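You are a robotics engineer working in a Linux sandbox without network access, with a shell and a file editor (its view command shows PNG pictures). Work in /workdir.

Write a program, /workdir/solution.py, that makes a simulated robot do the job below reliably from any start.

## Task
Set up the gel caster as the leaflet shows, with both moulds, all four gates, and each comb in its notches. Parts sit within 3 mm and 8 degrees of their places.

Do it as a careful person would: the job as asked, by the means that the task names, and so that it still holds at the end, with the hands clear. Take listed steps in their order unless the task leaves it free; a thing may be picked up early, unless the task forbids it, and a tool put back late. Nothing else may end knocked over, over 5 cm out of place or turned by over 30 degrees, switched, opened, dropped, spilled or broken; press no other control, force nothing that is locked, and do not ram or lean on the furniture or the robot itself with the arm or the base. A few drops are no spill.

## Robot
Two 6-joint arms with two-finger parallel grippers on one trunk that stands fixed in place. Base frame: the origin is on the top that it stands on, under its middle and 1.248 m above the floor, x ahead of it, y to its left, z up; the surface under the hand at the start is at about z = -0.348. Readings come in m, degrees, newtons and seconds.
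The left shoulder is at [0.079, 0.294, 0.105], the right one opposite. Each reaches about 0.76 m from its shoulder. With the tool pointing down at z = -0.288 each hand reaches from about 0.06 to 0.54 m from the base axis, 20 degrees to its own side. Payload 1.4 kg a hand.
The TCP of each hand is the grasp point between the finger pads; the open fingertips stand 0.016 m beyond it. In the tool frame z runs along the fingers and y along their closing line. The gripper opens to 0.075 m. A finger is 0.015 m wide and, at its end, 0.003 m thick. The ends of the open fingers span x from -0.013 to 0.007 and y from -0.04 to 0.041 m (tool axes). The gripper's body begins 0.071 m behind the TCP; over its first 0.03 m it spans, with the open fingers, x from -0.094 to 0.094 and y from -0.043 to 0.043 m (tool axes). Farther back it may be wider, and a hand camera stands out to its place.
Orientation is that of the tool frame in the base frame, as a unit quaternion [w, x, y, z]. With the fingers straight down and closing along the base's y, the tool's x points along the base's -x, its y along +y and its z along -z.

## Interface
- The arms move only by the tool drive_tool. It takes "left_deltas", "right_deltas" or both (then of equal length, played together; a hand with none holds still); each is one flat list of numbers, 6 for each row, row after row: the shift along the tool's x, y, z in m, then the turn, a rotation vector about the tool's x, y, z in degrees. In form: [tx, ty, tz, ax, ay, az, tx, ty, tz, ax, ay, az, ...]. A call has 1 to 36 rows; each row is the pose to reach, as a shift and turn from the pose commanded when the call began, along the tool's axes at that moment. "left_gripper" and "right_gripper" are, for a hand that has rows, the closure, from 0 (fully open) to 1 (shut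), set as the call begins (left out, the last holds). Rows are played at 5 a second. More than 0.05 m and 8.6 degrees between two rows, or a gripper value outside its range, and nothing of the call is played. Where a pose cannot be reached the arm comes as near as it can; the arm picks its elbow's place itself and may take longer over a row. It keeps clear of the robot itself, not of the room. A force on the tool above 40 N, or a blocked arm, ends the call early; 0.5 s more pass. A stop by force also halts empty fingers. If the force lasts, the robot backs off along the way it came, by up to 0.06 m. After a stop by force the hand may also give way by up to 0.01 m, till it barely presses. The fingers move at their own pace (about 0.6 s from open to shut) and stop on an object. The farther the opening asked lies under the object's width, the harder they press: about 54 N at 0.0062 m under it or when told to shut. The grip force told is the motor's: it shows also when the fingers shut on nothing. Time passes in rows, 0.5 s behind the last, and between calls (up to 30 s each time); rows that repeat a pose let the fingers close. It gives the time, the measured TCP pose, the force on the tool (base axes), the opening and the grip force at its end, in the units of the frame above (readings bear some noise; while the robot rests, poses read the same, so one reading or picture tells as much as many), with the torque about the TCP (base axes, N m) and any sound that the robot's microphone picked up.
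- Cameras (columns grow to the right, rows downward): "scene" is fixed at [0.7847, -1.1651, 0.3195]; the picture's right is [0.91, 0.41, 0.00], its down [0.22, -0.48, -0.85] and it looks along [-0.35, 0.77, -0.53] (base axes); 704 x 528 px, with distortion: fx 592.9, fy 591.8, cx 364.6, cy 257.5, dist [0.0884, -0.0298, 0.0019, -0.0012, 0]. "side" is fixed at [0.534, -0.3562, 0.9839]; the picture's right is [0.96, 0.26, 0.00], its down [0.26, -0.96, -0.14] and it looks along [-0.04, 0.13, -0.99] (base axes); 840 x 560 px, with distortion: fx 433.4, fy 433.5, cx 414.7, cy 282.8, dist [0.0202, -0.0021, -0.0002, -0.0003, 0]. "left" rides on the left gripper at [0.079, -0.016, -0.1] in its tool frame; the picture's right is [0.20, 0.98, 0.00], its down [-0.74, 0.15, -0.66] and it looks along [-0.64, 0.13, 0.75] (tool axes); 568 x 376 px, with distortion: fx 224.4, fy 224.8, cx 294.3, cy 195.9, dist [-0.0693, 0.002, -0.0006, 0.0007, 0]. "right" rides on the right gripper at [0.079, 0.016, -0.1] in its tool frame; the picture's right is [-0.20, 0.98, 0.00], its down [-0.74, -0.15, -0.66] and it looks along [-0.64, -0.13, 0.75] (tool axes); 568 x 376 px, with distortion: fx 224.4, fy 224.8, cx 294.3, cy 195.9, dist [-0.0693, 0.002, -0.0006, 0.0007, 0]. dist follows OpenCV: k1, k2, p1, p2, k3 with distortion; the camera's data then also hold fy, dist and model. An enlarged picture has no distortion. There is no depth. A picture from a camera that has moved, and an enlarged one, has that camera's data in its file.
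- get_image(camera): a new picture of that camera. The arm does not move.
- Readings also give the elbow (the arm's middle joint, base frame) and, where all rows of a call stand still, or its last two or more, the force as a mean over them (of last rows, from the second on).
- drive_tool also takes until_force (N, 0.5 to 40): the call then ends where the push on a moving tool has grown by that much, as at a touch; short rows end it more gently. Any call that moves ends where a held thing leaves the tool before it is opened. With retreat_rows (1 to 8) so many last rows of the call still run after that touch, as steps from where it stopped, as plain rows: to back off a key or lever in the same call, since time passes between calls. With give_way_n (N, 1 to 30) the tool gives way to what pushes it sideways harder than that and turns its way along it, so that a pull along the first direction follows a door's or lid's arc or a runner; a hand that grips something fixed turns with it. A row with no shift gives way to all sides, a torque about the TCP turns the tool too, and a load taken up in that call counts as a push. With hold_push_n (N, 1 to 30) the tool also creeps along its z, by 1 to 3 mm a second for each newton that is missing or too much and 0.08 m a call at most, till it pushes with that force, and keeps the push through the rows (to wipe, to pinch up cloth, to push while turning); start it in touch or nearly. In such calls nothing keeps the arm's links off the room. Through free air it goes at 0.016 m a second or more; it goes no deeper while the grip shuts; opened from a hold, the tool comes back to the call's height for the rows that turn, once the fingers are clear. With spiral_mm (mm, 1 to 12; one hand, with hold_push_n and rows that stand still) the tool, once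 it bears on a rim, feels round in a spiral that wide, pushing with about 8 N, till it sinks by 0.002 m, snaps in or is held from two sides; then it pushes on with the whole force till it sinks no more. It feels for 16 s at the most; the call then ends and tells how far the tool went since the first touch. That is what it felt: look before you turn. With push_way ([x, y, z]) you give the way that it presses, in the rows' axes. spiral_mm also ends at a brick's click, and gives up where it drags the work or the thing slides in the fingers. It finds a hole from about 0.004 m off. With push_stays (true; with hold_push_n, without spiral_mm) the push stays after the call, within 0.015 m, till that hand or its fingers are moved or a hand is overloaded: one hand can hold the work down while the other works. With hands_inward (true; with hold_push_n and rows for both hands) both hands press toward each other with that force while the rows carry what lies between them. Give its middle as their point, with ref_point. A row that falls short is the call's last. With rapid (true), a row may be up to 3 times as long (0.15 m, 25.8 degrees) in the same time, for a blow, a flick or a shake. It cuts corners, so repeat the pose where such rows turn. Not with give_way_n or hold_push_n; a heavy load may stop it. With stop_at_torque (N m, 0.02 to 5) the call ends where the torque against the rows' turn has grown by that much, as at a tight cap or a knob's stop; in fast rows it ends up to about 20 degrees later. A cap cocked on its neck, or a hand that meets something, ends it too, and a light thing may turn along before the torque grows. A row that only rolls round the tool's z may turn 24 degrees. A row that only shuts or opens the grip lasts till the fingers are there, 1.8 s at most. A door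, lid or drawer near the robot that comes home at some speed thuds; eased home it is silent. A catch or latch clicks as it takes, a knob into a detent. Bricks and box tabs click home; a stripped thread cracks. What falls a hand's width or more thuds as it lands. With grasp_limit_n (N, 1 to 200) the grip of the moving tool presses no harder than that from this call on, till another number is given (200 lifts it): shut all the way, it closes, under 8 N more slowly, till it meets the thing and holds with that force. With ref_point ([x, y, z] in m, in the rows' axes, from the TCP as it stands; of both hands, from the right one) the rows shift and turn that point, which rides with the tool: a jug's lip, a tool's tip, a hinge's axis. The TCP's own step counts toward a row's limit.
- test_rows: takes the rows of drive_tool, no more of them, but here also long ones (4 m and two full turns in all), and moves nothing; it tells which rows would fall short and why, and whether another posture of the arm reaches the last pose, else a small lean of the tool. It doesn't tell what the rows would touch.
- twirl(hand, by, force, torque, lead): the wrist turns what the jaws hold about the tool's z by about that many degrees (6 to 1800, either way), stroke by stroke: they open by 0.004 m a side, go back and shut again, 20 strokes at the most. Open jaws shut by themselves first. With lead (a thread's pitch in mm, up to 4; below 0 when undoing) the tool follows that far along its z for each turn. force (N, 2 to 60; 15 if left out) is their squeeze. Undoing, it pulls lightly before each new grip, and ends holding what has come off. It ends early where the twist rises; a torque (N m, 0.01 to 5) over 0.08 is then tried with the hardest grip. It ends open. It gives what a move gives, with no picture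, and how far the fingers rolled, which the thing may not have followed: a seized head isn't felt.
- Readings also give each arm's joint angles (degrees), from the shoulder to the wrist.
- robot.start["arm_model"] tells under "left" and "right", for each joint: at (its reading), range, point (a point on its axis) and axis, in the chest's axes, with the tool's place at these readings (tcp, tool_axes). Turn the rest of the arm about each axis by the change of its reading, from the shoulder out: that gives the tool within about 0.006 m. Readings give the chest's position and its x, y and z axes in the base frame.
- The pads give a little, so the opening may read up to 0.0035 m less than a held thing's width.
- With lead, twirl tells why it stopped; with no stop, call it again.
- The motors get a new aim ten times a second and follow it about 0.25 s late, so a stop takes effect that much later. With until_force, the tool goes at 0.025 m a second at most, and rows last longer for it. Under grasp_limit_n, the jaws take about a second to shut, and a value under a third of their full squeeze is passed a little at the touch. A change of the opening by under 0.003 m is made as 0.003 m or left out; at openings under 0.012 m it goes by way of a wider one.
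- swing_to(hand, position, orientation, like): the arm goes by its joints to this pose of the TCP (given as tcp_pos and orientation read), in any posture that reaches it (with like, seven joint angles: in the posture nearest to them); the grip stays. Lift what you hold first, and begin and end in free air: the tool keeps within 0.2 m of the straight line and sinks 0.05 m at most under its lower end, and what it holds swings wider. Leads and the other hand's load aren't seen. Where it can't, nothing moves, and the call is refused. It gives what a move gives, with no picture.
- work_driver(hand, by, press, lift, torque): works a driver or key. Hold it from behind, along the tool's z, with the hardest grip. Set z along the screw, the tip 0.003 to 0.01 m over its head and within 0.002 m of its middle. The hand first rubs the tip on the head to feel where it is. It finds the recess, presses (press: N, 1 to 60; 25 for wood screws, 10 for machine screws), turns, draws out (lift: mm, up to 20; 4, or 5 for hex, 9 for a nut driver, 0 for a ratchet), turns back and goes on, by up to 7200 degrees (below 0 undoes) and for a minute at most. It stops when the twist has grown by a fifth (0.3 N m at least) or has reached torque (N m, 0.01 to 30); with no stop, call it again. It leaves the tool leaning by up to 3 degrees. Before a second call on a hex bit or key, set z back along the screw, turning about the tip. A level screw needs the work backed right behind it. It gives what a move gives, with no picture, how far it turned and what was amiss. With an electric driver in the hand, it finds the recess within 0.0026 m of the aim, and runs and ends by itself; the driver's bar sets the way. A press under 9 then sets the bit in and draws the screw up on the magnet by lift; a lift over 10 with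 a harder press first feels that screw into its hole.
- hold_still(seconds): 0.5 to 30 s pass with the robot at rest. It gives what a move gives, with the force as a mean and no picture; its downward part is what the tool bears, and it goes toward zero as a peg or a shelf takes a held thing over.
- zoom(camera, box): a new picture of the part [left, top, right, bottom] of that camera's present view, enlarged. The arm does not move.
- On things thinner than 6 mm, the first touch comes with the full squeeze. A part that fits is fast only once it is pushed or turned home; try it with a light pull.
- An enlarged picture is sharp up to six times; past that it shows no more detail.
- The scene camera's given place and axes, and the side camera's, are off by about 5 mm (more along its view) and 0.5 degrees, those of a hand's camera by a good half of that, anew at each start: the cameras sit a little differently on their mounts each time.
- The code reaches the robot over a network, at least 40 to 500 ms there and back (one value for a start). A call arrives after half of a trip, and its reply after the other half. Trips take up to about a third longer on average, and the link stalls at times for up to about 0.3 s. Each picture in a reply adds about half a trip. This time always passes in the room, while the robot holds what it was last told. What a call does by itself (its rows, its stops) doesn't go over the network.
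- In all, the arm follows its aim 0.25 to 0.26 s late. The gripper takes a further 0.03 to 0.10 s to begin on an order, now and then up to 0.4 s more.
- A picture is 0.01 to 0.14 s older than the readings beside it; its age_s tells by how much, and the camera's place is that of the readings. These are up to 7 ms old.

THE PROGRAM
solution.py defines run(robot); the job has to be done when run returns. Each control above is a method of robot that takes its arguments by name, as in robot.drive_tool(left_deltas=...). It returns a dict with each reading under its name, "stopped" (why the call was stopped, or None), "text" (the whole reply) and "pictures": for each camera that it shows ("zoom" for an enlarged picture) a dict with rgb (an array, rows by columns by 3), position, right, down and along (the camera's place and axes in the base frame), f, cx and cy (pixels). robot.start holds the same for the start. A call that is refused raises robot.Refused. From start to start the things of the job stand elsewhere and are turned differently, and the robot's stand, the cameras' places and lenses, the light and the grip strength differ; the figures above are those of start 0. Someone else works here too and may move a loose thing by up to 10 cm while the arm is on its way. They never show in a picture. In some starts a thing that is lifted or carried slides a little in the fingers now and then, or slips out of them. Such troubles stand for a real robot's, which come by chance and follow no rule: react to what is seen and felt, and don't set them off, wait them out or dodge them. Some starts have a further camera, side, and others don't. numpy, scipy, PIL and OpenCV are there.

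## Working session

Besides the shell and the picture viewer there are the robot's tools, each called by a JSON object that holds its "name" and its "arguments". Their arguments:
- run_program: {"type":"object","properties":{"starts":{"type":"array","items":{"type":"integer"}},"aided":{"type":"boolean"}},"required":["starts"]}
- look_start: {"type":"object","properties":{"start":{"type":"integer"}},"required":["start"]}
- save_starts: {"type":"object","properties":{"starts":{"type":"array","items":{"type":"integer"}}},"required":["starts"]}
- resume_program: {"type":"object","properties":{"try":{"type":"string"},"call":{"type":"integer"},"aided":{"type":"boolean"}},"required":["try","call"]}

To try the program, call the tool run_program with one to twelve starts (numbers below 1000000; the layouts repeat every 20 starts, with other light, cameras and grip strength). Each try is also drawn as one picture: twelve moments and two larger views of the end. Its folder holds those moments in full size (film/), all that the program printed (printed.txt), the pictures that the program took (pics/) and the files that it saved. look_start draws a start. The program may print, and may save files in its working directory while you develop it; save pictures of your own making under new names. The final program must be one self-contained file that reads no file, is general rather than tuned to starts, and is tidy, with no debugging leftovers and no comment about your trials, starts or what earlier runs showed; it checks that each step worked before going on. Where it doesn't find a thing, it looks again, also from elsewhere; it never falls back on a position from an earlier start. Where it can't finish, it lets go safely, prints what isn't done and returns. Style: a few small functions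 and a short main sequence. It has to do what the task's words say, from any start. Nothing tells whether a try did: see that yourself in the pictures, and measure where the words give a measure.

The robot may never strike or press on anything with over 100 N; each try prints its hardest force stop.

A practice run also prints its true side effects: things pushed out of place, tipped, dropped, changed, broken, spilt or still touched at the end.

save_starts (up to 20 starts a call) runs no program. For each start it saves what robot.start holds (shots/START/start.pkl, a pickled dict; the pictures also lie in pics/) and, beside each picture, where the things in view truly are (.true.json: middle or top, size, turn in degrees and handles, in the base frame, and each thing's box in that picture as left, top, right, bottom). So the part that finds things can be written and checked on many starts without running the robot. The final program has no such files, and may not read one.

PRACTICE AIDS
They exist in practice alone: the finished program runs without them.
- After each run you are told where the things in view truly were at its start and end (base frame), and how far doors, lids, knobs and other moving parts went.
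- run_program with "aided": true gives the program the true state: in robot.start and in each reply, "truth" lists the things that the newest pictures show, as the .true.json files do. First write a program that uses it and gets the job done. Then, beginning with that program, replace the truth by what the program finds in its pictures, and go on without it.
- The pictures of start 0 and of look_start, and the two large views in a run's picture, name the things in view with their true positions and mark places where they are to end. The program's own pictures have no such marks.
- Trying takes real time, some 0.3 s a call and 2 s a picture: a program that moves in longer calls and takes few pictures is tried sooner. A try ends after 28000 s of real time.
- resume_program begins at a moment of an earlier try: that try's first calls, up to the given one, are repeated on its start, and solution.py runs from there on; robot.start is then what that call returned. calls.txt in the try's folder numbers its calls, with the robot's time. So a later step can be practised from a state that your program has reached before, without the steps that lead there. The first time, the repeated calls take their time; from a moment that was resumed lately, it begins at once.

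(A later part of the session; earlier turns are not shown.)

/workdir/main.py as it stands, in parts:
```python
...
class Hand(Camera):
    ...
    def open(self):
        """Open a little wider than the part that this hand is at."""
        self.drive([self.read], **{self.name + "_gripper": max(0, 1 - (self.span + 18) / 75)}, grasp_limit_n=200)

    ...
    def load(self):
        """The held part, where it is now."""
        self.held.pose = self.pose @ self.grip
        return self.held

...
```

```bash
cd /workdir && sed -n 330,820p solution.py
```

```text
        slope = norm(tone[:, 2:] - tone[:, :-2], axis=2) / 2
        a, b, c = slope[:, :-2], slope[:, 1:-1], slope[:, 2:]
        where = steps[2:-2] + 0.5 * (a - c) / np.minimum(a - 2 * b + c, -1e-6)
        weight = ((b > a) & (b >= c) & (b > 0.9)) * b / (b + 3) * np.exp(-0.5 * (where / blur) ** 2)
        total = weight.sum(1)
        return (weight * where).sum(1) / (total + 1e-9), total / (total + 0.15)


def sample(image, pixels):
    u, v = np.moveaxis(pixels.astype(np.float32), -1, 0)
    return cv2.remap(image, u, v, cv2.INTER_LINEAR, borderMode=cv2.BORDER_REPLICATE)


def fit(view, things, cover, frame, spread, start=np.eye(4)):
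    """The rigid motion that lays the things' edges on the picture's, and the share that match.

    spread tells how far (mm, degrees) they may be off along and about the axes of frame.
    """
    stiff = np.diag((UNITS * spread) ** -2.0)
    motion, score = start, 0.0
    for blur in np.geomspace(4, 1, 4):
        points, ways = view.edges([t.moved(motion) for t in things], cover)
        if len(points) < 20:
            return start, 0.0
        for _ in range(3):
            pixels, across = view.trace(points, ways)
            offset, sure = view.offsets(pixels, across, blur)
            nudges = [frame @ pose(*np.split(e, 2)) @ inv(frame) for e in 1e-6 * np.eye(6)]
            J = np.array([((view.project(apply(n, points)) - pixels) * across).sum(1) for n in nudges]) * 1e6
            weighted = J * sure / (3 * blur ** 2)
            pull = weighted @ offset - stiff @ twist(inv(frame) @ motion @ frame)
            step = frame @ pose(*np.split(np.linalg.solve(weighted @ J.T + stiff, pull), 2)) @ inv(frame)
            motion, points, ways = step @ motion, apply(step, points), ways @ step[:3, :3].T
            score = sure.mean()
    return motion, score


def sweep(view, points, frame, axes, vote, count):
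    """The motions on a grid (mm, degrees, in frame) whose points get the best vote, with that vote."""
    grid = np.stack(np.meshgrid(*axes, indexing="ij"), -1)
    moves, local = (grid * UNITS).reshape(-1, 6), np.float32(apply(inv(frame), points).T)
    eye, votes = inv(view.pose) @ frame, []
    for batch in np.array_split(moves, 1 + len(moves) * len(points) // 300000):
        turns = np.float32(eye[:3, :3] @ Rotation.from_rotvec(batch[:, 3:]).as_matrix())
        x, y, z = np.moveaxis(turns @ local + np.float32(apply(eye, batch[:, :3]))[..., None], 1, 0)
        scale = np.float32(view.f) / np.maximum(z, 1e-3)
        votes.append(vote(*(np.clip(w * scale + np.float32(c + 0.5), 0, n - 1).astype(np.int32)
                            for w, c, n in zip((x, y), view.centre, view.size))))
    votes = np.concatenate(votes).reshape(grid.shape[:-1])
    best = votes.max(-1)
    peaks = sorted(map(tuple, np.argwhere(best == maximum_filter(best, 5))), key=lambda n: -best[n])
    return [(frame @ at(*grid[n][votes[n].argmax()]) @ inv(frame), best[n]) for n in peaks[:count]]


def guesses(view, things, cover, frame, reach, count):
    """The motions within reach (mm, degrees, in frame) that best lay the edges on the picture's."""
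    points, ways = (a[::1 + len(a) // 300] for a in view.edges(things, cover))
    if len(points) < 20:
        return []
    pixels, across = view.trace(points, ways)
    axes = []
    for limit, way in zip(reach, np.eye(6)):
        pace = norm(view.project(apply(frame @ at(*way) @ inv(frame), points)) - pixels, axis=1).mean()
        half = round(limit * pace / 4)
        axes.append(np.linspace(-limit, limit, 2 * half + 1) if half else [0])
    maps, bins = view.edge_maps(), np.round(np.arctan2(*across.T[::-1]) * 8 / np.pi).astype(int) % 8
    return [motion for motion, _ in sweep(view, points, frame, axes, lambda u, v: maps[bins, v, u].mean(1), count)]


def probes(thing, margin):
    """Round a thing's outline: points inside it, low and high, and outside it, low and high."""
    low, high = thing.shape.corners.min(0), thing.shape.corners.max(0)
    if thing.kind == "caster":
        high[2] = 14 * MM
    middle, half = (low + high) / 2, (high - low) / 2
    ring = [(1, 0), (0.7, 1), (0.7, -1)] if half[1] < 5 * MM else [
        (x, y * side) for side in both(1) for x, y in ((1, 0.25), (1, 0.75), (0.25, 1), (0.75, 1))]
    ring = np.vstack([ring, -np.array(ring)])
    inward = np.minimum(0.6 * margin, half[:2])
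    layers = [np.c_[ring * half[:2] + np.trunc(ring) * out, np.full(len(ring), z * half[2])]
              for out, z in ((-inward, 0), (-inward, 0.6), (0.9 * margin, -1), (0.9 * margin, 1))]
    return apply(thing.pose, middle + np.stack(layers, 1))


def spot(view, things, frame, reach, turns, count):
    """The motions within reach (mm, in frame) that put the things on patches of their colour, with their vote."""
    things, step = [t for t in things if t.kind in TINTS], 16 if reach[2] else 8
    blur = max(0.6, 2 * MM * view.f / norm(frame[:3, 3] - view.pose[:3, 3]))
    tints = view.log_colours(blur) @ np.float32([TINTS[t.kind] for t in things]).T
    points = [probes(t, step * MM) for t in things]
    layer = np.repeat(np.arange(len(things)), [4 * len(p) for p in points])

    def contrast(u, v):
        a, b, c, d = np.moveaxis(tints[v, u, layer].reshape(len(u), -1, 4), 2, 0)
        return np.clip(np.minimum(a, b) - np.minimum(c, d), -1, 1).mean(1)

    axes = [np.arange(-limit, limit + 1, step) for limit in reach] + [[0], [0], turns]
    return sweep(view, np.vstack(points).reshape(-1, 3), frame, axes, contrast, count)


def search(view, things, cover, frame, spread, reach, count=5):
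    """Like fit, from where the things are and from the best few guesses. A rack is also tried one slot on."""
    fits = [best_fit(fit(view, things, cover, frame, spread, start)
                     for start in [np.eye(4), *guesses(view, things, cover, frame, reach, count)])]
    if "rack" in things[0].kind and reach[0] > PITCH / 2:
        rack = things[0].pose
        fits += [fit(view, things, cover, frame, spread, fits[0][0] @ rack @ at(y=y) @ inv(rack)) for y in both(PITCH)]
        fits.sort(key=lambda found: (0.5 - found[1]) * len(view.edges([t.moved(found[0]) for t in things], cover)[0]))
    return fits[0]


def best_fit(fits):
    return max(fits, key=lambda found: found[1])


def fit_lean(view, part, cover):
    """Fit one part that stands in notches, where it may lean."""
    return search(view, [part], cover, part.pose @ at(z=3), (1.5, 0.5, 0.5, 3, 0.7, 1), (0, 0, 0, 12, 0, 0), 2)


def fit_aslant(view, part, cover):
    """Fit a part that has fallen, and may lie tipped on top of something."""
    def near(tip):
        tipped = part.moved(tip)
        motion, score = search(view, [tipped], cover, tipped.middle, [10] * 3 + [8] * 3, (24, 24, 16, 0, 0, 10), 2)
        return motion @ tip, score

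    def around(motion, pitches, rolls):
        middle = motion @ part.middle
        return best_fit(near(middle @ at(rx=rx, ry=ry) @ inv(middle) @ motion) for rx in pitches for ry in rolls)

    rough, _ = around(at(z=20), range(-24, 25, 12), range(-48, 49, 12))
    return around(rough, (-5, 0, 5), (-6, 0, 6))


def silhouettes(view, plate, cover, level):
    """Poses a little over a level in which a plate would fill a patch of its colour, each with its misfit (mm)."""
    corners, turns = np.vstack([t.shape.corners for t in plate.whole]), Rotation.random(20000, 0).as_matrix()
    ways = np.array([(np.cos(a), np.sin(a)) for a in np.arange(0, 360, 15) * DEG])
    extents = (ways @ turns[:, :2] @ corners.T).max(2) + plate.shape.rounding
    for patch in view.patches(plate.kind, cover):
        rays = np.c_[patch - view.centre, np.full(len(patch), view.f)] @ view.pose[:3, :3].T
        eye = pose(view.pose[:3, 3], Rotation.align_vectors([rays.mean(0)], [[0, 0, 1]])[0].as_rotvec())
        rays = rays @ eye[:3, :3]
        seen = (rays[:, :2] / rays[:, 2:] @ ways.T).max(0)
        depths = extents.mean(1, keepdims=True) / seen.mean()
        places = np.c_[(depths * seen - extents) @ ways * 2 / len(ways), depths]
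        lowest = ((eye[2, :3] @ turns @ corners.T).min(1) + apply(eye, places)[:, 2]) / MM - level
        misfit = abs(depths * seen - extents - places[:, :2] @ ways.T).mean(1) / MM
        misfit += 0.03 * abs(lowest - np.clip(lowest, -15, 55))
        for n in np.argsort(misfit)[:12]:
            if misfit[n] < 2:
                yield eye @ pose(places[n], Rotation.from_matrix(turns[n]).as_rotvec()), misfit[n]


def alike(a, b, distance, angle):
    """Whether two plates fill the same space within a distance (mm) and an angle, teeth and all."""
    cosines = np.diag(inv(a.pose) @ b.pose)
    return (norm(gap(a.middle, b.middle)[:3]) < distance and abs(cosines).min() > np.cos(angle * DEG)
            and (a.kind == "gate" or cosines[2] > 0))


def suspects(view, plate, cover, level, others):
    """The likeliest places in one picture of a plate that may lie any way, and is none of the others."""
    scores, kept = {}, []
    for T, misfit in silhouettes(view, plate, cover, level):
        guess = Thing(plate.kind, T)
        if not any(alike(guess, t, 35, 18) for t in others):
            motion, score = fit(view, guess.whole, cover, guess.middle, [8] * 6)
            scores[guess.moved(motion)] = score - 0.06 * misfit
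    for guess in sorted(scores, key=scores.get, reverse=True):
        if not any(alike(guess, t, 35, 18) for t in others) and not any(alike(guess, t, 6, 8) for t in kept):
            kept.append(guess)
    return [guess for guess in kept if scores[guess] > MATCH and view.has(guess, cover)][:30]


def support(view, plate, cover):
    """How well a picture bears out a fallen plate's pose: up to about 1, less when it is seen edge-on."""
    motion, score = fit(view, plate.whole, cover, plate.middle, [3] * 3 + [2] * 3)
    score -= norm(gap(plate.middle, motion @ plate.middle)) / 140
    sight = gap(plate.middle, view.pose)[:3]
    facing = min(1, 0.2 + 2 * abs(sight[1]) / norm(sight))
    return max(0, 4 * score - 2.2) * view.has(plate.moved(motion), cover) * facing


def refine(view, things, cover, motion, score):
    """Where the fit of a base is doubtful, let each of its parts lean, and keep that if it matches better."""
    if score > CLEAR:
        return motion, score
    trial = [t.moved(motion) for t in things]
    for part in trial[1:]:
        lean, match = fit_lean(view, part, [*cover, *(t for t in trial if t is not part)])
        if match > MATCH:
            shift([part], lean)
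    nudge, better = fit(view, trial, cover, pose(trial[0].pose[:3, 3]), [2] * 3 + [0.7] * 3)
    if better < max(MATCH, score) + 0.03:
        return motion, score
    for thing, tried in zip(things, trial):
        thing.pose = inv(motion) @ tried.pose
    return nudge @ motion, better


class Camera:
    """A fixed camera. Things are given as a base followed by what sits in it."""

    tilt = 0.3  # degrees by which it may lean unnoticed

    def __init__(self, robot, name):
        self.robot, self.name, self.lens = robot, name, View(robot.start["pictures"][name])
        self.pose, self.eye = self.lens.pose, np.eye(4)

    def cover(self):
        return []

    def picture(self, area):
        corners = np.round(np.tile(self.lens.size, 2) * area).astype(int).tolist()
        view = View(self.robot.zoom(camera=self.name, box=corners)["pictures"]["zoom"])
        view.pose = self.pose @ self.eye
        return view

    def close_up(self, point):
        """A picture round a point, at about 1.4 pixels a millimetre."""
        x, y, z = apply(inv(self.pose @ self.eye), point)
        half = np.clip(self.lens.f * MM / z / 1.4, 1 / 6, 1) / 2
        centre = np.clip((self.lens.f * np.array([x, y]) / z + self.lens.centre) / self.lens.size, half, 1 - half)
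        return self.picture(np.r_[centre - half, centre + half])

    def settle(self, view, things, motion, level):
        """Share out a fitted motion: tilt and height are the camera's error, the rest is where the things are."""
        pivot, upright = pose(self.pose[:3, 3]), Rotation.align_vectors([[0, 0, 1]], [motion[:3, 2]])[0]
        error = pivot @ pose(turn=upright.as_rotvec()) @ inv(pivot)
        if level is not None:
            error = raised(error, level - (error @ motion @ things[0].pose)[2, 3] / MM)
        shift([self, view], error)
        shift(things, error @ motion)
        self.tilt = min(self.tilt, 0.7)

    def sightings(self, things, level):
        """Likely poses of a base in front of the robot, each with its weight; views from above count more."""
        view, middle = self.picture((0, 0, 1, 1)), at(370, 0, -200 if level is None else level)
        shift(things, middle @ inv(things[0].pose))
        found, reach = [], (220, 400, 300) if level is None else (250, 550, 0)
        for motion, vote in spot(view, things, middle, reach, range(0, 360, 10), 5):
            ray = abs(view.pose - motion @ middle)[:3, 3]
            found.append((vote * (ray[2] / norm(ray)) ** 1.5, self, motion @ middle))
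        return found

    def confirm(self, things, guess, level):
        """Check a likely pose of a base by its edges, either way round, and take it if they match."""
        view, frame, fits = self.close_up(guess[:3, 3]), pose(guess[:3, 3]), []
        for turn in (0, 180):
            shift(things, guess @ at(rz=turn) @ inv(things[0].pose))
            motion, score = search(view, things, self.cover(), frame, (30, 30, 30, self.tilt, self.tilt, 8),
                                   (55, 55, 70 if level is None else 0, 0, 0, 10))
            fits.append((motion, score, things[0].pose))
        motion, score, start = best_fit(fits)
        shift(things, start @ inv(things[0].pose))
        motion, score = refine(view, things, self.cover(), motion, score)
        shift(things, motion)
        combs = sorted((t for t in things if t.kind.endswith("comb")), key=lambda t: view.redness(t, self.cover()))
        for comb, kind in zip(combs, sorted(t.kind for t in combs)):
            comb.kind = kind
        if score < MATCH or spot(view, things, frame, (0, 0, 0), [0], 1)[0][1] < 0.35:
            return False
        shift(things, inv(motion))
        self.settle(view, things, motion, level)
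        return True

    def confirm_fallen(self, part, guess):
        """Check a likely place of a fallen part, and take its pose if the edges match well."""
        part.pose = guess
        motion, score = fit_aslant(self.close_up(guess[:3, 3]), part, self.cover())
        shift([part], motion)
        return score > GOOD


# ---------------------------------------------------------------- the arms

class Hand(Camera):
    """One arm with its camera. Its pose is the reading, corrected by what the camera last saw."""

    tilt = 4
    AHEAD = (0.27, 0.08, 0.77, 0.6)  # the part of the camera's view that shows the fingers' work
    SLACK = np.array([0.4, 0.8, 0.8, 1.4, 1.2, 1.2]) * DEG  # the play that friction gives each joint

    def __init__(self, robot, name):
        self.robot, self.name, self.lens, self.reply = robot, name, View(robot.start["pictures"][name]), robot.start
        self.side = 1 if name == "left" else -1
        self.shift, self.turn = np.zeros(3), np.eye(3)
        self.home = self.read
        self.eye = inv(self.home) @ self.lens.pose
        self.held, self.span, self.calibrated, self.solved = None, 75, False, {}
        model = {key: np.array(value) for key, value in robot.start["arm_model"][name].items()}
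        real = norm(model["axis"], axis=1) > 0.5
        self.axes = model["axis"][real] / norm(model["axis"][real], axis=1, keepdims=True)
        self.pivots = model["point"][real] + robot.start["chest position"]
        self.zero, self.limits = model["at"][real] * DEG, model["range"][real] * DEG

    @property
    def read(self):
        w, *xyz = self.reply[self.name + "_orientation"]
        return pose(self.reply[self.name + "_tcp_pos"], Rotation.from_quat([*xyz, w]).as_rotvec())

    @property
    def pose(self):
        T = self.read
        T[:3, :3], T[:3, 3] = self.turn @ T[:3, :3], T[:3, 3] + self.shift
        return T

    @pose.setter
    def pose(self, T):
        self.shift, self.turn = T[:3, 3] - self.read[:3, 3], T[:3, :3] @ self.read[:3, :3].T

    @property
    def width(self):
        return self.reply[self.name + "_grip_width"] / MM

    def as_read(self, T):
        T = T.copy()
        T[:3, :3], T[:3, 3] = self.turn.T @ T[:3, :3], T[:3, 3] - self.shift
        return T

    def forward(self, angles):
        """The tool's pose as it would read at these joint angles, and the Jacobian there."""
        turns = Rotation.from_rotvec(self.axes * (angles - self.zero)[:, None]).as_matrix()
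        T, pivots, axes = np.eye(4), [], []
        for pivot, axis, turn in zip(self.pivots, self.axes, turns):
            pivots.append(apply(T, pivot))
            axes.append(T[:3, :3] @ axis)
            T[:3] = T[:3] @ np.r_[np.c_[turn, pivot - turn @ pivot], [[0, 0, 0, 1]]]
        T = T @ self.home
        return T, np.c_[np.cross(axes, T[:3, 3] - pivots), axes].T

    def solve(self, goal):
        """Joint angles for a pose, or None."""
        goal, angles = self.as_read(goal), self.limits.mean(1) * (0, 1, 1, 1, 1, 0) + (0, 0.6, 0, 0.6, 0, 0)
        for _ in range(25):
            T, J = self.forward(angles)
            miss = np.r_[goal[:3, 3] - T[:3, 3], twist(goal @ inv(T))[3:]]
            if norm(miss) < 1e-4:
                return angles if ((self.limits[:, 0] < angles) & (angles < self.limits[:, 1])).all() else None
            step = np.linalg.solve(J.T @ J + 1e-5 * np.eye(6), J.T @ miss)
            angles = angles + step / max(1, norm(step) / 0.5)
        return None

    def room(self, goal):
        """Degrees left to the nearest joint limit at a pose, or less if the elbow or wrist is badly placed."""
        key = self.as_read(goal).round(5).tobytes()
        if key not in self.solved:
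            self.solved[key] = self.solve(goal)
        angles = self.solved[key]
        if angles is None:
            return -90
        ahead, _, up = apply(goal @ inv(self.home), self.pivots[3]) / MM
        off_stand, off_shelf = max(ahead - 200, up - 70), max(425 - ahead, 200 - up)
        return min(abs(self.limits.T - angles).min() / DEG, 0.4 * (angles[2] / DEG - 14), off_stand, off_shelf)

    def drive(self, path, **options):
        """Play poses as rows, the last one twice."""
        rows = [gap(self.read, T) * (MM, MM, MM, 1, 1, 1) for T in [*path, path[-1]]]
        self.reply = self.robot.drive_tool(**{self.name + "_deltas": np.ravel(rows).tolist()}, **options)
        if self.held and (self.width < self.span - 3 or "left the tool" in str(self.reply["stopped"])):
            raise Dropped(f"the {self.held.kind} slipped out of the {self.name} hand")

    def line(self, end, speed):
        """Poses that lead smoothly to an end as it would read, or as far toward it as one call goes."""
        way = gap(self.read, end)
        rows = max(norm(way[:3]) / speed, norm(way[3:]) / 4.5, 1)
        way, count = way * min(1, 28 / rows), min(28, int(rows + 0.99))
        return [self.read @ at(*way * (1 - np.cos(np.pi * n / count)) / 2) for n in range(1, count + 1)]

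    def step(self, goal, speed=20):
        """Go straight to a pose, at about so many millimetres a row."""
        self.drive(self.line(self.as_read(goal), speed))

    def ease(self, goal):
        """Come down to a pose with each joint turning one set way, so friction acts alike each time."""
        angles = self.solve(goal)
        if angles is None:
            return self.step(goal, 8)
        down = np.linalg.solve(self.forward(angles)[1], [0, 0, -10 * MM, 0, 0, 0])
        back = np.where(down > -0.3 * DEG, 1, -1) * np.clip(abs(down), self.SLACK, 4 * DEG)
        path = [self.forward(angles - share * back)[0] for share in (1, 0.7, 0.45, 0.25, 0.1, 0)]
        self.drive(self.line(path[0], 15) + path)

    def lower(self, goal):
        """Come down to a pose, or till something is touched."""
        self.drive(self.line(self.as_read(goal), 4), until_force=12)

    def move(self, goal, speed=20):
        """Step to a pose till the hand is there; a wide turn goes round the way that the joints allow."""
        ends = [self.solve(T) for T in (self.pose, goal)]
        if norm(gap(self.pose, goal)[3:]) > 120 and not any(angles is None for angles in ends):
            halfway = self.forward(np.mean(ends, 0))[0]
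            halfway[:3, 3] = (self.read + self.as_read(goal))[:3, 3] / 2
            self.drive(self.line(halfway, speed))
        for _ in range(4):
            self.step(goal, speed)
            miss = gap(self.pose, goal)
            if norm(miss[:3]) < 12 and norm(miss[3:]) < 4:
                return
            if self.reply["stopped"]:
                break
        raise Trouble(f"the {self.name} hand does not get where it should")

    def open(self):
        """Open a little wider than the part that this hand is at."""
        self.drive([self.read], **{self.name + "_gripper": max(0, 1 - (self.span + 18) / 75)}, grasp_limit_n=200)

    def shut(self):
        """Shut the fingers, again if a stop has halted them; tell whether they press on the part."""
        for _ in range(2):
            self.drive([self.read], **{self.name + "_gripper": 1}, grasp_limit_n=35 if self.span < 10 else 25)
            if self.reply[self.name + "_grip_force"] > 5:
                return abs(self.width - self.span) < 3
        return False

    def fingers(self):
        return jaws(self.pose, self.width)

    def load(self):
        """The held part, where it is now."""
        self.held.pose = self.pose @ self.grip
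        return self.held

    def cover(self):
        return self.fingers() + ([self.load()] if self.held else [])

    def calibrate(self):
        """Find the camera's place on the hand from the open fingers, unless that is known."""
        if self.calibrated:
            return
        view = self.picture((0.33, 0.3, 0.71, 0.68))
        motion, score = search(view, self.fingers(), (), self.pose, [3] * 3 + [0.3] * 3, (12, 10, 12, 0, 0, 0), 8)
        if score > MATCH:
            self.eye, self.calibrated = inv(self.pose) @ inv(motion) @ view.pose, score > CLEAR

    def orient(self, view, things, arriving):
        """Place a base with what sits in it and the hand relative to each other; tell how well they match."""
        fits = [] if arriving else [fit(view, things, self.cover(), pose(self.pose[:3, 3]), [2] * 3 + [0.7] * 3)]
        for reach in [(50, 50, z, 0, 0, 8) for z in (6, 24)] if arriving else [(15, 15, 6, 0, 0, 3)]:
            if not fits or fits[-1][1] < CLEAR:
                fits.append(search(view, things, self.cover(), pose(things[0].pose[:3, 3]), [15] * 3 + [4] * 3, reach))
        motion, score = refine(view, things, self.cover(), *best_fit(fits))
        if score > MATCH:
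            self.settle(view, things, motion, things[0].pose[2, 3] / MM)
        return score

    def follow(self, view, plate, under, arriving):
        """Like orient, for a fallen plate and the things that bear it, if any. Fits on its colour count more."""
        placed = under and self.orient(view, [*under, plate], arriving) > MATCH
        frame, reach = pose(plate.middle[:3, 3]), (15 if placed else 30) if arriving else 8
        spread, limits = [reach / 2] * 3 + [5 if arriving else 1.5] * 3, reach * np.array([1, 1, 0.5, 0, 0, 0.25])
        fits = []
        for start in [at(), *guesses(view, plate.whole, under + self.cover(), frame, limits, reach // 3)]:
            cover = [t if placed else t.moved(start) for t in under] + self.cover()
            motion, score = fit(view, plate.whole, cover, frame, spread, start)
            doubt = norm(gap(frame, motion @ frame)) / 400 + (0 if view.has(plate.moved(motion), cover) else 0.13)
            fits.append((motion, score - doubt))
        motion, score = best_fit(fits)
        if score > MATCH and placed:
            shift([plate], motion)
        elif score > MATCH:
            self.settle(view, [plate], motion, plate.pose[2, 3] / MM)
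        return score

    def inspect(self, view, cover):
        """Measure how the held part sits in the fingers: as it was taken, slid down and tipped, or any way."""
        part, cover = Thing(self.held.kind, self.pose @ self.taken), [*cover, *self.fingers()]
        pinch = part.pose @ grasp(part, 0, 0) @ at(z=8)
        firm = fit(view, [part], cover, pinch, (1, 0.3, 1, 0.4, 0.7, 0.4))
        slid = search(view, [part], cover, pinch, (1.2, 0.3, 4, 0.4, 3, 0.4), (0, 0, 12, 0, 18, 0), 3)
        free = search(view, [part], cover, pinch, (3, 0.4, 4, 0.4, 3, 0.4), (8, 0, 12, 0, 18, 0), 3)
        _, _, down, _, tip, _ = gap(pinch, slid[0] @ pinch)
        favour = 0.01 if down > 2.3 or abs(tip) > 4 else -0.03
        loose = [(slid[0], slid[1] + favour), (free[0], free[1] - 0.04)]
        motion, score = best_fit([firm, *(found for found in loose if gap(pinch, found[0] @ pinch)[2] < 15)])
        self.grip = inv(self.pose) @ motion @ part.pose
        return score

    def gauge_swing(self):
        """Measure how a plate that is held near one end has swung in the fingers."""
        view, plate = self.picture(self.AHEAD), self.load()
        motion, score = search(view, plate.whole, self.fingers(), self.pose @ at(z=10), (2, 0.5, 2, 3, 5, 2),
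                               (4, 0, 4, 10, 30, 0))
        if score > GOOD:
            self.grip = inv(self.pose) @ motion @ plate.pose


# ---------------------------------------------------------------- handling
```

```bash
cd /workdir && sed -n 820,1310p solution.py
```

```text
# The leaflet's arrangement, in the caster's frame.
SEATS = [("mould", at(x, 0, 14)) for x in both(BAY)]
SEATS += [("gate", at(x, y, 17)) for x in both(BAY) for y in both(53.5)]
SEATS += [("coarse comb", at(-BAY, 32, 36)), ("fine comb", at(-BAY, 0, 36)),
          ("fine comb", at(BAY, 32, 36)), ("coarse comb", at(BAY, 0, 36))]
KIT = [("caster", [], 0), ("gate rack", ["gate"] * 4, 11), ("comb rack", ["coarse comb", "fine comb"] * 2, 23),
       ("mould", [], 0), ("mould", [], 0)]
SEATED = (1.9, 2, 2, 6, 4, 4)  # how far a part may be off its seat (mm, degrees)
AWKWARD, RISKY, HOPELESS = 42, 65, 110  # costs of a move
Move = namedtuple("Move", "cost hand part grip number seat")


def cost(move):
    return move.cost


def strain(room):
    """The cost of leaving the joints only so many degrees of room."""
    return 5 * max(0, 14 - room)


def grasp(part, turn, lean):
    """The tool's pose on a part: across a mould's walls, or on a plate's faces."""
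    across = 90 if part.kind == "mould" else 0
    return at(z=part.height - 10, rz=across + turn) @ at(ry=180 + lean) @ at(z=-8)


def spare_grasps(plate, turn):
    """Grasps near a fallen plate's ends, on its faces from below or across its long edges, and how poor each is."""
    for end, lean in itertools.product(both(30), (0, -15, 15)):
        yield at(end, 0, plate.height, ry=180) @ grasp(plate, turn, lean), 20 + abs(lean)
        for roll, short in itertools.product((0, -18, 18), (7, 10, 13)):
            across = at(end, 0, plate.height / 2, rx=roll - 90) @ at(rz=turn)
            yield across @ at(ry=180 + lean) @ at(z=-short), 2 * short + np.hypot(lean / 2, roll)


def aim(part, grip, lift=0):
    """Where the tool takes a part. Half of a plate's lean is left out, so that the fingers free it from its notches."""
    if part.stray:
        return part.pose @ grip @ at(z=-lift)
    lean = 0 if part.kind == "mould" else np.arcsin(part.pose[2, 1]) / DEG
    return part.pose @ at(z=3, rx=-lean / 2) @ at(z=lift - 3) @ grip


class Job:
    def __init__(self, robot):
        self.hands = [Hand(robot, "left"), Hand(robot, "right")]
        fixed = [Camera(robot, name) for name in ("side", "scene") if name in robot.start["pictures"]]
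        self.cameras = self.hands + fixed
        self.caster, self.level, self.things, self.seated, self.tried = None, None, [], {}, []

    def group(self, base):
        return [base] + [t for t in self.things if t.base is base and t is not base]

    def beside(self, plate, limit):
        """The base nearest to a fallen plate with what sits in it, or nothing if that is beyond a limit (mm)."""
        ways = {t: norm(t.points - plate.middle[:3, 3], axis=1).min() for t in self.things if t is not plate}
        return self.group(min(ways, key=ways.get).base) if min(ways.values()) < limit * MM else []

    def other(self, hand):
        return self.hands[hand is self.hands[0]]

    def lookouts(self):
        """Cameras to search with: all as they stand, then the hands' from other places."""
        yield self.cameras
        for x, hand in itertools.product((280, 340), self.hands):
            self.travel(self.other(hand), at(x, -hand.side * 220, 130, ry=175))
            self.travel(hand, at(x, hand.side * 40, 130, ry=175))
            yield self.hands

    def find(self, things):
        """Search the robot's reach for a base with what sits in it. Only the hands see well how a fallen one lies."""
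        base = things[0]
        others = [t for t in self.things if t is not base and (t.kind == base.kind or t.base is t and not base.handled)]
        for cameras in self.lookouts():
            sightings = [s for camera in (self.hands if base.handled else cameras)
                         for s in camera.sightings(things, self.level)
                         if all(norm(gap(t.pose, s[2])[:3]) > 50 for t in others)]
            for _, camera, guess in sorted(sightings, key=lambda s: -s[0])[:4]:
                if camera.confirm_fallen(base, guess) if base.handled else camera.confirm(things, guess, self.level):
                    if all(norm(gap(t.pose, base.pose)[:2]) > 40 for t in others):
                        return
        raise Trouble(f"the {base.kind} is nowhere to be seen")

    def views_round(self, plate):
        """Pictures from several sides of where a plate fell, placed by the nearest base, and what covers them."""
        (x, y, _), near = plate.middle[:3, 3] / MM, self.beside(plate, 1000)
        hand = self.hands[int(y < 0)]
        hand.pose = hand.read
        self.park(self.other(hand))
        for ahead, aside, turn in ((0, 0, 0), (-50, 100, 0), (0, 60, 50), (60, 50, 0), (50, -40, 0), (0, -60, -50),
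                                   (-50, -100, 0)):
            place = at(np.clip(x, 290, 400) + ahead, y + aside, min(self.level + 170, 130), rz=turn)
            lookout = max((place @ at(ry=lean) for lean in (175, 160)), key=lambda T: min(hand.room(T), 5))
            if hand.room(lookout) > 3:
                self.travel(hand, lookout)
                view, before = hand.close_up(np.array([x, y, self.level + 20]) * MM), near[0].pose
                hand.orient(view, near, arriving=True)
                cover = hand.cover()
                shift([view, *cover, *near], before @ inv(near[0].pose))
                yield view, cover

    def find_stray(self, plate):
        """Find the pose, near where a plate fell, on which the most views agree. Of like poses, take the upper."""
        def total(guess):
            away = norm((guess.middle - plate.middle)[:2, 3]) / (100 * MM)
            return sum(support(view, guess, cover) for view, cover in views) - away ** 2

        views = list(self.views_round(plate))
        others = [t for t in self.things if t.kind == plate.kind and t is not plate]
        found = [guess for view, cover in views for guess in suspects(view, plate, cover, self.level, others)]
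        T, score = best_fit([(plate.pose, 0)] + [(guess.pose, total(guess)) for guess in found])
        if score < 1:
            raise Trouble(f"a {plate.kind} has fallen and is nowhere to be seen")
        T = T @ at(z=plate.height, ry=180) if plate.kind == "gate" and T[2, 2] < 0 else T
        plate.pose = T @ at(rz=180) if T[2, 1] < 0 else T

    def survey(self):
        """Find the caster, and on its level the moulds and the two racks."""
        for hand in self.hands:
            hand.calibrate()
        for kind, parts, foot in KIT:
            things = [Thing(kind, at())] + [Thing(part, at(0, y, foot)) for part, y in zip(parts, RACK_SLOTS)]
            for thing in things:
                thing.base = things[0]
            self.find(things)
            self.things += things
            self.caster = self.things[0]
            self.level = self.caster.pose[2, 3] / MM

    def plan(self, part, number, hands=None):
        """The move of a part to a seat that leaves the joints room with the least lean."""
        kind, seat = SEATS[number]
        moves = [Move(1e3, None, part, None, number, seat)]
        for hand, turn, flip in itertools.product(hands or self.hands, (0, 180), (0, 180)):
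            goal = self.caster.pose @ seat @ at(rz=flip)
            if part.kind != kind or abs(gap(part.pose, goal)[5]) > 120:
                continue
            way = norm(part.pose[:2, 3] - goal[:2, 3]) + norm(part.pose[:2, 3] - hand.pivots[0, :2])
            for lean in range(-5, -35, -5):
                grip = grasp(part, turn, lean)
                room = min(hand.room(raised(T @ grip, lift)) for T in (part.pose, goal) for lift in (-12, 60))
                moves.append(Move(strain(room) - lean + 10 * way, hand, part, grip, number, seat @ at(rz=flip)))
                if not strain(room):
                    break
        return min(moves, key=cost)

    def hindrance(self, hand, plate, grip):
        """How hard a grasp on a fallen plate is: for the joints, by its slant, by what is in the way, by failures."""
        tool, others = aim(plate, grip), [t for t in self.things if t is not plate]
        palm, floor = Thing("palm", tool), min(plate.points[:, 2].min(), (self.level + 8) * MM) - 1.5 * MM
        fingers = np.vstack([t.points for more in (0, 9, 18) for t in jaws(tool, plate.width(grip) + more)])
        touches = sum(t.contains(fingers).sum() + 5 * palm.contains(t.points).sum() for t in others)
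        touches += (fingers[:, 2] < floor).sum() + 30 * (palm.points[:, 2] < floor + 15 * MM).sum()
        room = min(hand.room(T) for T in (tool, raised(tool, 100), aim(plate, grip, 55)))
        failures = sum(other is hand and norm(gap(tried, tool)) < 30 for other, tried in self.tried)
        return strain(room) + 100 * (1 + tool[2, 2]) + touches / 3 + 20 * failures

    def plan_stray(self, plate):
        """The easiest move of a fallen plate: straight to a seat, or by way of the other hand."""
        moves = []
        for hand, turn in itertools.product(self.hands, (0, 180)):
            for lean in range(-40, 11, 10):
                grip = grasp(plate, turn, lean)
                hindrance = self.hindrance(hand, plate, grip) + abs(lean + 15) / 2
                for number, flip in itertools.product(self.free_seats(plate.kind), (0, 180)):
                    seat = SEATS[number][1] @ at(rz=flip)
                    room = min(hand.room(raised(self.caster.pose @ seat @ grip, lift)) for lift in (-12, 60))
                    moves.append(Move(hindrance + strain(room), hand, plate, grip, number, seat))
            move = min((Move(self.hindrance(hand, plate, grip) + poor, hand, plate, grip, None, None)
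                        for grip, poor in spare_grasps(plate, turn)), key=cost)
            moves.append(move._replace(cost=move.cost + self.plan_offer(hand, plate, move.grip)[1].cost))
        best = min(moves, key=cost)
        self.tried.append((best.hand, aim(plate, best.grip)))
        if best.cost > RISKY or len(self.tried) > 6:
            raise Trouble(f"a {plate.kind} has fallen where the fingers cannot take it")
        return best

    def plan_offer(self, giver, plate, grip):
        """The pose in which one hand holds a plate out, and the other hand's move from there."""
        side, options = giver.side, []
        if plate.width(grip) > 10:
            place, turns = at(330, 0, min(self.level + 200, 135)), box((20, 35, 50), (-20, 0, 20), (35,))
        else:
            place, turns = at(375, 0, 185), box((0, 15, 30), (0, 30, 60), (85,))
        for yaw, pitch, roll in turns:
            offer = place @ at(rz=yaw * side) @ at(ry=pitch) @ at(rx=roll * side) @ at(rz=90 - 90 * side)
            effort = strain(giver.room(offer @ grip) - 4)
            for number in self.free_seats(plate.kind):
                move = self.plan(Thing(plate.kind, offer), number, [self.other(giver)])
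                options.append((offer, move._replace(cost=move.cost + effort, part=plate)))
        return min(options, key=lambda option: option[1].cost)

    def free_seats(self, stage):
        return [n for n, (kind, _) in enumerate(SEATS) if stage in kind and n not in self.seated]

    def choose(self, stage):
        """Share out a stage's parts among its free seats, hardest first; a far seat is filled from a nearer one."""
        parts = [t for t in self.things if t.kind.endswith(stage) and t not in self.seated.values()]
        plans = [[self.plan(part, n) for part in parts] for n in self.free_seats(stage)]
        pairs = zip(*linear_sum_assignment([[move.cost ** 2 for move in row] for row in plans]))
        moves = sorted((plans[i][j] for i, j in pairs), key=cost)
        best = far = moves[-1]
        again = [move for move in moves if move.part.handled]
        if again:
            best = self.plan_stray(again[0].part) if again[0].part.stray else again[0]
        elif far.cost > AWKWARD:
            options = [moves[0]]
            for n, part in self.seated.items():
                relay = self.plan(part, far.number)
                options.append(relay._replace(cost=10 + max(relay.cost, self.plan(far.part, n).cost)))
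            best = min(options, key=cost)
        if best.cost > HOPELESS:
            raise Trouble(f"no hand reaches a {stage} and its place")
        return best

    def travel(self, hand, goal):
        """Go up, across over all the things, and down to a pose. Long climbs keep well off the robot's stand."""
        floor = -1000 if self.level is None else self.level + (115 if hand.held else 95)
        start, end = (raised(T, max(0, floor - T[2, 3] / MM)) for T in (hand.pose, goal))
        low, high = sorted((start, end), key=lambda T: T[2, 3])
        if norm(gap(hand.pose, start)) > 5:
            hand.move(start, 15)
        if (high - low)[2, 3] > 100 * MM and low[0, 3] < 300 * MM:
            hand.move(at(320 - low[0, 3] / MM) @ low, 25)
        hand.move(end, 25)
        if norm(gap(end, goal)) > 10:
            hand.step(goal, 15)

    def park(self, hand, lean=0):
        """Wait high over this hand's end of the kit."""
        if self.caster is None:
            return
        goal = at(320, self.caster.pose[1, 3] / MM + hand.side * 320, max(self.level + 150, 100), ry=180 + lean)
        if lean or norm(gap(hand.pose, goal)[:3]) > 60:
            self.travel(hand, goal)

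    def look(self, hand, base, arriving=False):
        """Place the hand by a base and what sits in it, and the held part in the hand."""
        view, things, giver = hand.picture(hand.AHEAD), self.group(base), self.other(hand)
        if base.stray:
            under = jaws(base.pose @ inv(giver.grip), giver.width) if giver.held else self.beside(base, 30)
            score = hand.follow(view, base, under, arriving)
        else:
            score = hand.orient(view, things, arriving)
        if score < MATCH:
            raise Lost(base)
        if hand.held:
            hand.inspect(view, things)
        return view

    def measure(self, hand, view, part):
        """Fit one part that stands in a base; tell whether it is there. An empty slot has a plate's edges too."""
        cover = [t for t in self.group(part.base) if t is not part] + hand.fingers()
        near = fit_lean(view, part, cover)
        far = near if near[1] > CLEAR else search(
            view, [part], cover, part.pose @ at(z=10), (4, 4, 8, 4, 8, 4), (8, 8, 14, 0, 20, 0))
        sunk = part.points[:, 2].min() - part.moved(far[0]).points[:, 2].min() > 8 * MM
        motion, score = near if sunk else best_fit([near, (far[0], far[1] - 0.04)])
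        found = score > (GOOD if "comb" in part.kind else MATCH) and (
            part.kind == "mould" or view.has(part.moved(motion), cover))
        if found:
            shift([part], motion)
        return found

    def hover(self, hand, part, grip):
        """Bring the open hand right over a part, and make sure of a comb's kind."""
        hand.span = part.width(grip)
        hand.open()
        self.travel(hand, aim(part, grip, 55))
        hand.calibrate()
        view = self.look(hand, part.base, arriving=True)
        if "comb" in part.kind and (view.redness(part, hand.cover()) > RED) != (part.kind == "fine comb"):
            raise Lost(part.base)
        for _ in range(4):
            hand.ease(aim(part, grip, 26))
            self.look(hand, part.base)
            if (abs(gap(aim(part, grip, 26), hand.pose)) < (4, 2.5, 4, 2, 2, 2)).all():
                break

    def straddle(self, hand, part, grip):
        """Lower the open fingers round a part. Once they land on something, they press no further."""
        tolerance = (3, 3 if part.kind == "mould" else 1.5, 2.5, 1.5, 2, 1.5)
        for attempt in range(5):
            if attempt:
                hand.ease(aim(part, grip))
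            elif part.stray:
                hand.lower(aim(part, grip))
            else:
                hand.step(aim(part, grip), 6)
            landed = hand.reply["stopped"] or hand.reply[hand.name + "_contact_force"][2] > 15
            view = self.look(hand, part.base)
            if part.base is not part:
                self.measure(hand, view, part)
            if (abs(gap(aim(part, grip), hand.pose)) / tolerance).max() < (3.5 if landed else max(1, attempt / 2)):
                return
            if landed:
                break
        raise Lost(part.base)

    def clings(self, hand, base, before):
        """Whether a base has come up with the part that the hand lifted from a pose."""
        view, things, cover = hand.picture(hand.AHEAD), self.group(base), hand.cover()
        stayed = search(view, things, cover, pose(base.pose[:3, 3]), [4] * 3 + [1] * 3, (8, 8, 0, 0, 0, 0), 2)
        lifted = [t.moved(hand.pose @ inv(before)) for t in things]
        came = search(view, lifted, cover, hand.load().pose, (2, 2, 4, 4, 2, 1), (0, 0, 6, 12, 0, 0), 3)
        return came[1] > stayed[1] + 0.05

    def take(self, hand, part, grip):
        """Shut the fingers on a part. A fallen plate is a poor landmark, so the hand forgets what it made of that."""
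        self.hover(hand, part, grip)
        self.straddle(hand, part, grip)
        if not hand.shut():
            hand.open()
            raise Lost(part.base)
        x, _, z, _, ry, _ = gap(part.pose @ grip, hand.pose)
        hand.held, hand.grip = part, inv(grip @ at(x, 0, z, 0, ry, 0))
        if part.stray:
            hand.pose = hand.read
        hand.taken, hand.origin = hand.grip, (part.base, hand.load().pose if part.stray else part.pose)
        part.base, part.handled = None, True
        self.seated = {n: other for n, other in self.seated.items() if other is not part}

    def pick(self, hand, part, grip):
        """Take a part and lift it clear of its base."""
        self.park(self.other(hand))
        self.take(hand, part, grip)
        base, before = hand.origin[0], hand.pose
        hand.step(raised(before, 30), 8)
        if base is not part and self.clings(hand, base, before):
            hand.lower(before)
            self.release(hand, *hand.origin)
            raise Lost(base)

    def miss(self, hand, seat, lift=0):
        """From the held part to a height over its seat."""
        return gap(hand.load().pose, raised(self.caster.pose @ seat, lift))

    def insert(self, hand, seat):
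        """Line the held part up over its seat and lower it in; tell whether it went home."""
        for _ in range(6):
            hand.ease(raised(self.caster.pose @ seat, 28.5) @ inv(hand.grip))
            self.look(hand, self.caster)
            if (abs(self.miss(hand, seat, 28.5)) < (1, 1, 2.5, 1.5, 2, 1)).all():
                break
        captive = 7 if hand.held.kind == "gate" else 4.5
        for lift in (20.5, 13, 5.5, -2.5):
            grip, share = hand.grip, self.miss(hand, seat, lift) * (0.6, 0.6, 1, 0.5, 0.3, 0.5)
            hand.step(hand.load().pose @ at(*share) @ inv(grip), 3)
            self.look(hand, self.caster)
            height, tipped = -self.miss(hand, seat)[2], norm(gap(grip, hand.grip)[3:]) > 4
            if height > captive and (height > lift + 4 or tipped):
                return False
        return True

    def place(self, hand, seat):
        """Bring the held part into its seat; after two jams, try a little to either end."""
        self.travel(hand, raised(self.caster.pose @ seat, 50) @ inv(hand.grip))
        self.look(hand, self.caster, arriving=True)
        for aside in (0, 0, 1.5, -1.5, 0, 3, -3):
            if self.insert(hand, seat @ (at(y=aside) if hand.held.kind == "mould" else at(x=aside))):
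                return
            hand.step(raised(hand.pose, self.miss(hand, seat, 36)[2]), 6)
            self.look(hand, self.caster)
        raise Trouble(f"the {hand.held.kind} does not go in")

    def release(self, hand, base, where):
        """Open, rise, and find the part that was held: it should stand at a pose in a base."""
        part, hand.held = hand.load(), None
        last, part.base, part.pose = part.pose, base, where
        hand.open()
        hand.step(raised(hand.pose, max(0, 30 + (where @ inv(hand.grip) - hand.pose)[2, 3] / MM)), 8)
        for again in (False, True):
            if again:
                self.travel(hand, raised(part.pose @ inv(hand.grip), 55))
            view = hand.picture(hand.AHEAD)
            if hand.orient(view, self.group(base), again) > MATCH and self.measure(hand, view, part):
                return
        part.base, part.pose = part, last
        raise Lost(part)

    def withdraw(self, hand):
        hand.step(hand.pose @ at(z=-60), 10)
        self.park(hand, -40)

    def take_over(self, giver, move):
        """Take the plate that the other hand holds out, a little away from its fingers; tell whether that worked."""
        taker, plate = move.hand, giver.load()
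        plate.base, taker.pose = plate, taker.read
        self.park(taker, -40)
        try:
            self.take(taker, plate, at(x=-8 * np.sign(inv(giver.grip)[0, 3])) @ move.grip)
        except Lost:
            self.withdraw(taker)
            return False
        giver.held, taker.origin = None, (self.caster, self.caster.pose @ move.seat)
        giver.open()
        self.withdraw(giver)
        return True

    def hand_over(self, move):
        """Lift a fallen plate any way and let the other hand take it the right way; give that hand's move."""
        _, giver, plate, grip, _, _ = move
        offer, onward = self.plan_offer(giver, plate, grip)
        with suppress(Dropped):
            self.pick(giver, plate, grip)
            for _ in range(3):
                self.travel(giver, offer @ inv(giver.grip))
                giver.gauge_swing()
                giver.step(offer @ inv(giver.grip))
                if self.take_over(giver, onward):
                    return onward
            self.put_back(giver)
        plate.base, plate.pose, giver.held = plate, giver.pose @ giver.grip, None
        raise Lost(plate)

    def carry(self, move):
        """Make one move and check it. A part that slips is looked for at the nearer end of its way."""
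        _, hand, part, grip, number, seat = move
        try:
            if not hand.held:
                self.pick(hand, part, grip)
            self.place(hand, seat)
            ends = []
        except Dropped:
            ends = [hand.origin]
        ends.append((self.caster, self.caster.pose @ seat))
        self.release(hand, *min(ends, key=lambda end: norm(gap(end[1], hand.load().pose)[:2])))
        if (abs(gap(self.caster.pose @ seat, part.pose)) < SEATED).all():
            self.seated[number] = part

    def find_again(self, hand, base):
        """Rise over where a base was, and search for it."""
        if base.stray:
            return self.find_stray(base)
        x, y, _ = base.pose[:3, 3] / MM
        self.travel(hand, at(np.clip(x, 310, 340), y, min(self.level + 180, 130), ry=175))
        self.find(self.group(base))
        if base.pose[2, 2] < 0.5:
            raise Trouble(f"a {base.kind} lies on its side")

    def fill(self, stage):
        """Put in all the parts of one kind."""
        move = None
        for _ in range(16):
            if not move or not move.hand.held:
                move = self.choose(stage)
            try:
                if move.seat is None:
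                    move = self.hand_over(move)
                self.carry(move)
            except Lost as lost:
                self.find_again(move.hand, *lost.args)
            if not self.free_seats(stage):
                return
        raise Trouble(f"the {stage}s keep going astray")

    def put_back(self, hand):
        """Set down what the hand still holds where it came from."""
        if not hand.held:
            return
        (base, where), part = hand.origin, hand.held
        self.travel(hand, raised(where @ inv(hand.grip), 40))
        if base is not part:
            slot = inv(base.pose) @ where
            for lift in (30, 20):
                with suppress(Lost):
                    self.look(hand, base, arriving=lift > 20)
                where = base.pose @ slot
                hand.ease(raised(where @ inv(hand.grip), lift))
        hand.lower(where @ inv(hand.grip))
        hand.held = None
        hand.open()


def run(robot):
    job = Job(robot)
    try:
        job.survey()
        for stage in ("mould", "gate", "comb"):
            job.fill(stage)
    except (Trouble, robot.Refused) as trouble:
        print(f"Stopped: {trouble}.")
    for step, hand in itertools.product((job.put_back, job.park), job.hands):
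        with suppress(Trouble, robot.Refused):
            step(hand)
    missing = [SEATS[n][0] for n in job.free_seats("")]
    print("Not in place: " + ", ".join(missing) if missing else "The gel caster is set up.")
```

```bash
cd /workdir && cat runs/045_start9030/pics/100_zoom.json 2>/dev/null | head -30 || true; cat > /tmp/events.py <<'EOF'
import json, glob, sys, os, numpy as np
from collections import Counter
for d in sorted(glob.glob('runs/044_*')+glob.glob('runs/045_*')):
    times={int(l.split()[0]):float(l.split()[1]) for l in open(d+'/calls.txt')}
    P=[(int(os.path.basename(f)[:3]),json.load(open(f))) for f in sorted(glob.glob(d+'/pics/*_zoom.json'))]
    common=[f for f,_ in Counter(round(p['f']) for _,p in P).most_common(2)]
    first=min(n for n,p in P if round(p['f']) in common and n>20)
    odd=[(n,int(times[n])) for n,p in P if n>first+3 and round(p['f']) not in common]
    print(d[5:], 'search pictures after the survey:', odd)
EOF
python3 /tmp/events.py
```

```text
{"position": [0.2596, 0.0763, -0.1828], "right": [-0.1847, 0.9807, -0.0649], "down": [0.6582, 0.1725, 0.7329], "along": [0.7299, 0.0926, -0.6773], "f": 403.0, "cx": 283.2, "cy": 320.7, "age_s": 0.049}044_start513 search pictures after the survey: [(25, 34), (26, 35), (30, 45), (31, 47), (32, 47)]
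044_start647 search pictures after the survey: [(26, 28), (30, 37), (31, 38), (32, 38)]
044_start7013 search pictures after the survey: [(26, 43), (27, 45), (31, 56), (32, 57), (33, 61), (104, 209)]
044_start8000 search pictures after the survey: [(27, 32), (30, 41), (31, 42), (32, 42), (333, 547), (335, 550), (337, 552), (339, 554), (341, 556), (344, 560), (346, 562)]
044_start9000 search pictures after the survey: [(26, 34), (27, 35), (30, 45), (32, 46), (33, 50)]
044_start9002 search pictures after the survey: [(26, 38), (27, 39), (31, 50), (32, 51), (33, 54)]
044_start9004 search pictures after the survey: [(25, 34), (26, 35), (30, 44), (31, 45), (32, 45), (60, 110)]
044_start9006 search pictures after the survey: [(26, 35), (27, 35), (30, 44), (32, 45), (33, 49)]
044_start9008 search pictures after the survey: [(26, 34), (27, 35), (30, 44), (31, 46), (33, 50)]
044_start9009 search pictures after the survey: [(25, 26), (26, 26), (29, 31), (30, 32), (31, 32), (71, 83), (78, 92), (79, 93), (80, 95), (310, 476), (312, 479), (314, 481), (321, 495), (323, 500)]
044_start9011 search pictures after the survey: [(25, 25), (26, 26), (29, 31), (30, 35), (31, 36), (87, 113), (88, 113), (89, 114)]
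044_start9019 search pictures after the survey: [(26, 34), (27, 35), (30, 41), (32, 44), (33, 45)]
045_start9021 search pictures after the survey: [(26, 36), (27, 37), (31, 48), (32, 48), (33, 52)]
045_start9023 search pictures after the survey: [(26, 30), (30, 39), (31, 40), (32, 40), (45, 57), (46, 59), (47, 59)]
045_start9025 search pictures after the survey: [(25, 30), (26, 31), (29, 37), (30, 41), (32, 42)]
045_start9027 search pictures after the survey: [(25, 27), (26, 28), (29, 34), (30, 38), (31, 39)]
045_start9030 search pictures after the survey: [(27, 31), (30, 40), (31, 41), (32, 41), (292, 496), (294, 499), (296, 503), (298, 506), (300, 511), (302, 514), (305, 522)]
045_start9032 search pictures after the survey: [(26, 29), (30, 38), (31, 39), (32, 39)]
045_start9033 search pictures after the survey: [(26, 42), (27, 43), (31, 54), (32, 55), (33, 59)]
045_start9034 search pictures after the survey: [(26, 29), (30, 39), (31, 40), (32, 40)]
045_start9035 search pictures after the survey: [(26, 35), (27, 36), (30, 45), (32, 47), (33, 51)]
045_start9036 search pictures after the survey: [(26, 33), (27, 34), (30, 44), (31, 45), (33, 48)]
045_start9037 search pictures after the survey: [(26, 29), (30, 39), (31, 40), (32, 40)]
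045_start9038 search pictures after the survey: [(25, 28), (26, 29), (29, 34), (30, 38), (31, 39)]
```

```bash
cd /workdir && python3 - <<'EOF'
import json, glob, os
d='runs/045_start9030'
times={int(l.split()[0]):float(l.split()[1]) for l in open(d+'/calls.txt')}
for f in sorted(glob.glob(d+'/pics/*_zoom.json')):
    n=int(os.path.basename(f)[:3]); p=json.load(open(f))
    if 215<n<345: print(n,times[n],round(p['f']),[round(x*1000) for x in p['position']])
EOF
python3 - <<'EOF'
import cv2, numpy as np, glob
fs=[glob.glob('/workdir/runs/045_start9030/film/%02d_*'%k)[0] for k in (8,9,10,11)]
ims=[cv2.imread(f) for f in fs]; print(ims[0].shape)
h,w=ims[0].shape[:2]
ims=[cv2.resize(i[int(.08*h):int(.75*h),int(.33*w):int(.8*w)],None,fx=1.6,fy=1.6,interpolation=cv2.INTER_CUBIC) for i in ims]
cv2.imwrite('/tmp/f9030.png',np.vstack([np.hstack(ims[:2]),np.hstack(ims[2:])]))
EOF
```

```text
216 322.2 403 [377, -86, -151]
219 325.1 403 [383, -88, -167]
221 327.0 403 [383, -88, -176]
223 328.9 403 [384, -88, -183]
225 330.8 403 [384, -91, -190]
227 332.6 403 [384, -90, -196]
230 336.8 403 [383, -92, -177]
235 351.7 403 [336, -368, -153]
237 355.8 403 [340, -365, -185]
239 357.9 403 [338, -366, -188]
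241 360.7 403 [336, -365, -212]
244 364.6 403 [338, -364, -213]
247 370.4 403 [337, -365, -186]
251 384.6 403 [277, -91, -152]
253 387.8 403 [276, -91, -175]
256 392.2 403 [275, -92, -174]
258 396.4 403 [276, -90, -182]
260 399.4 403 [275, -90, -189]
262 404.0 403 [274, -90, -197]
264 408.4 403 [274, -90, -202]
267 441.1 403 [275, -91, -181]
274 457.9 403 [350, 444, -149]
276 460.7 403 [349, 448, -180]
278 463.2 403 [348, 448, -203]
281 470.8 403 [347, 449, -175]
287 483.8 403 [330, 92, -136]
289 492.9 403 [330, 88, -135]
292 496.5 286 [259, -14, -83]
294 499.8 276 [210, 89, -81]
296 503.2 239 [301, -12, -72]
298 506.6 186 [322, 39, -83]
300 511.1 231 [308, -47, -81]
302 514.3 238 [275, 2, -86]
305 522.4 347 [210, -106, -76]
311 532.2 403 [357, -74, -128]
313 534.2 403 [374, -43, -163]
315 536.2 403 [372, -44, -160]
318 539.9 403 [371, -45, -181]
320 541.6 403 [370, -46, -182]
326 553.3 403 [203, -34, -49]
332 560.5 403 [282, 111, 8]
334 563.1 403 [295, 85, -26]
336 567.4 403 [277, 89, -30]
338 569.4 403 [272, 74, -55]
340 573.6 403 [287, 67, -49]
342 577.7 403 [284, 72, -46]
(400, 640, 3)
```

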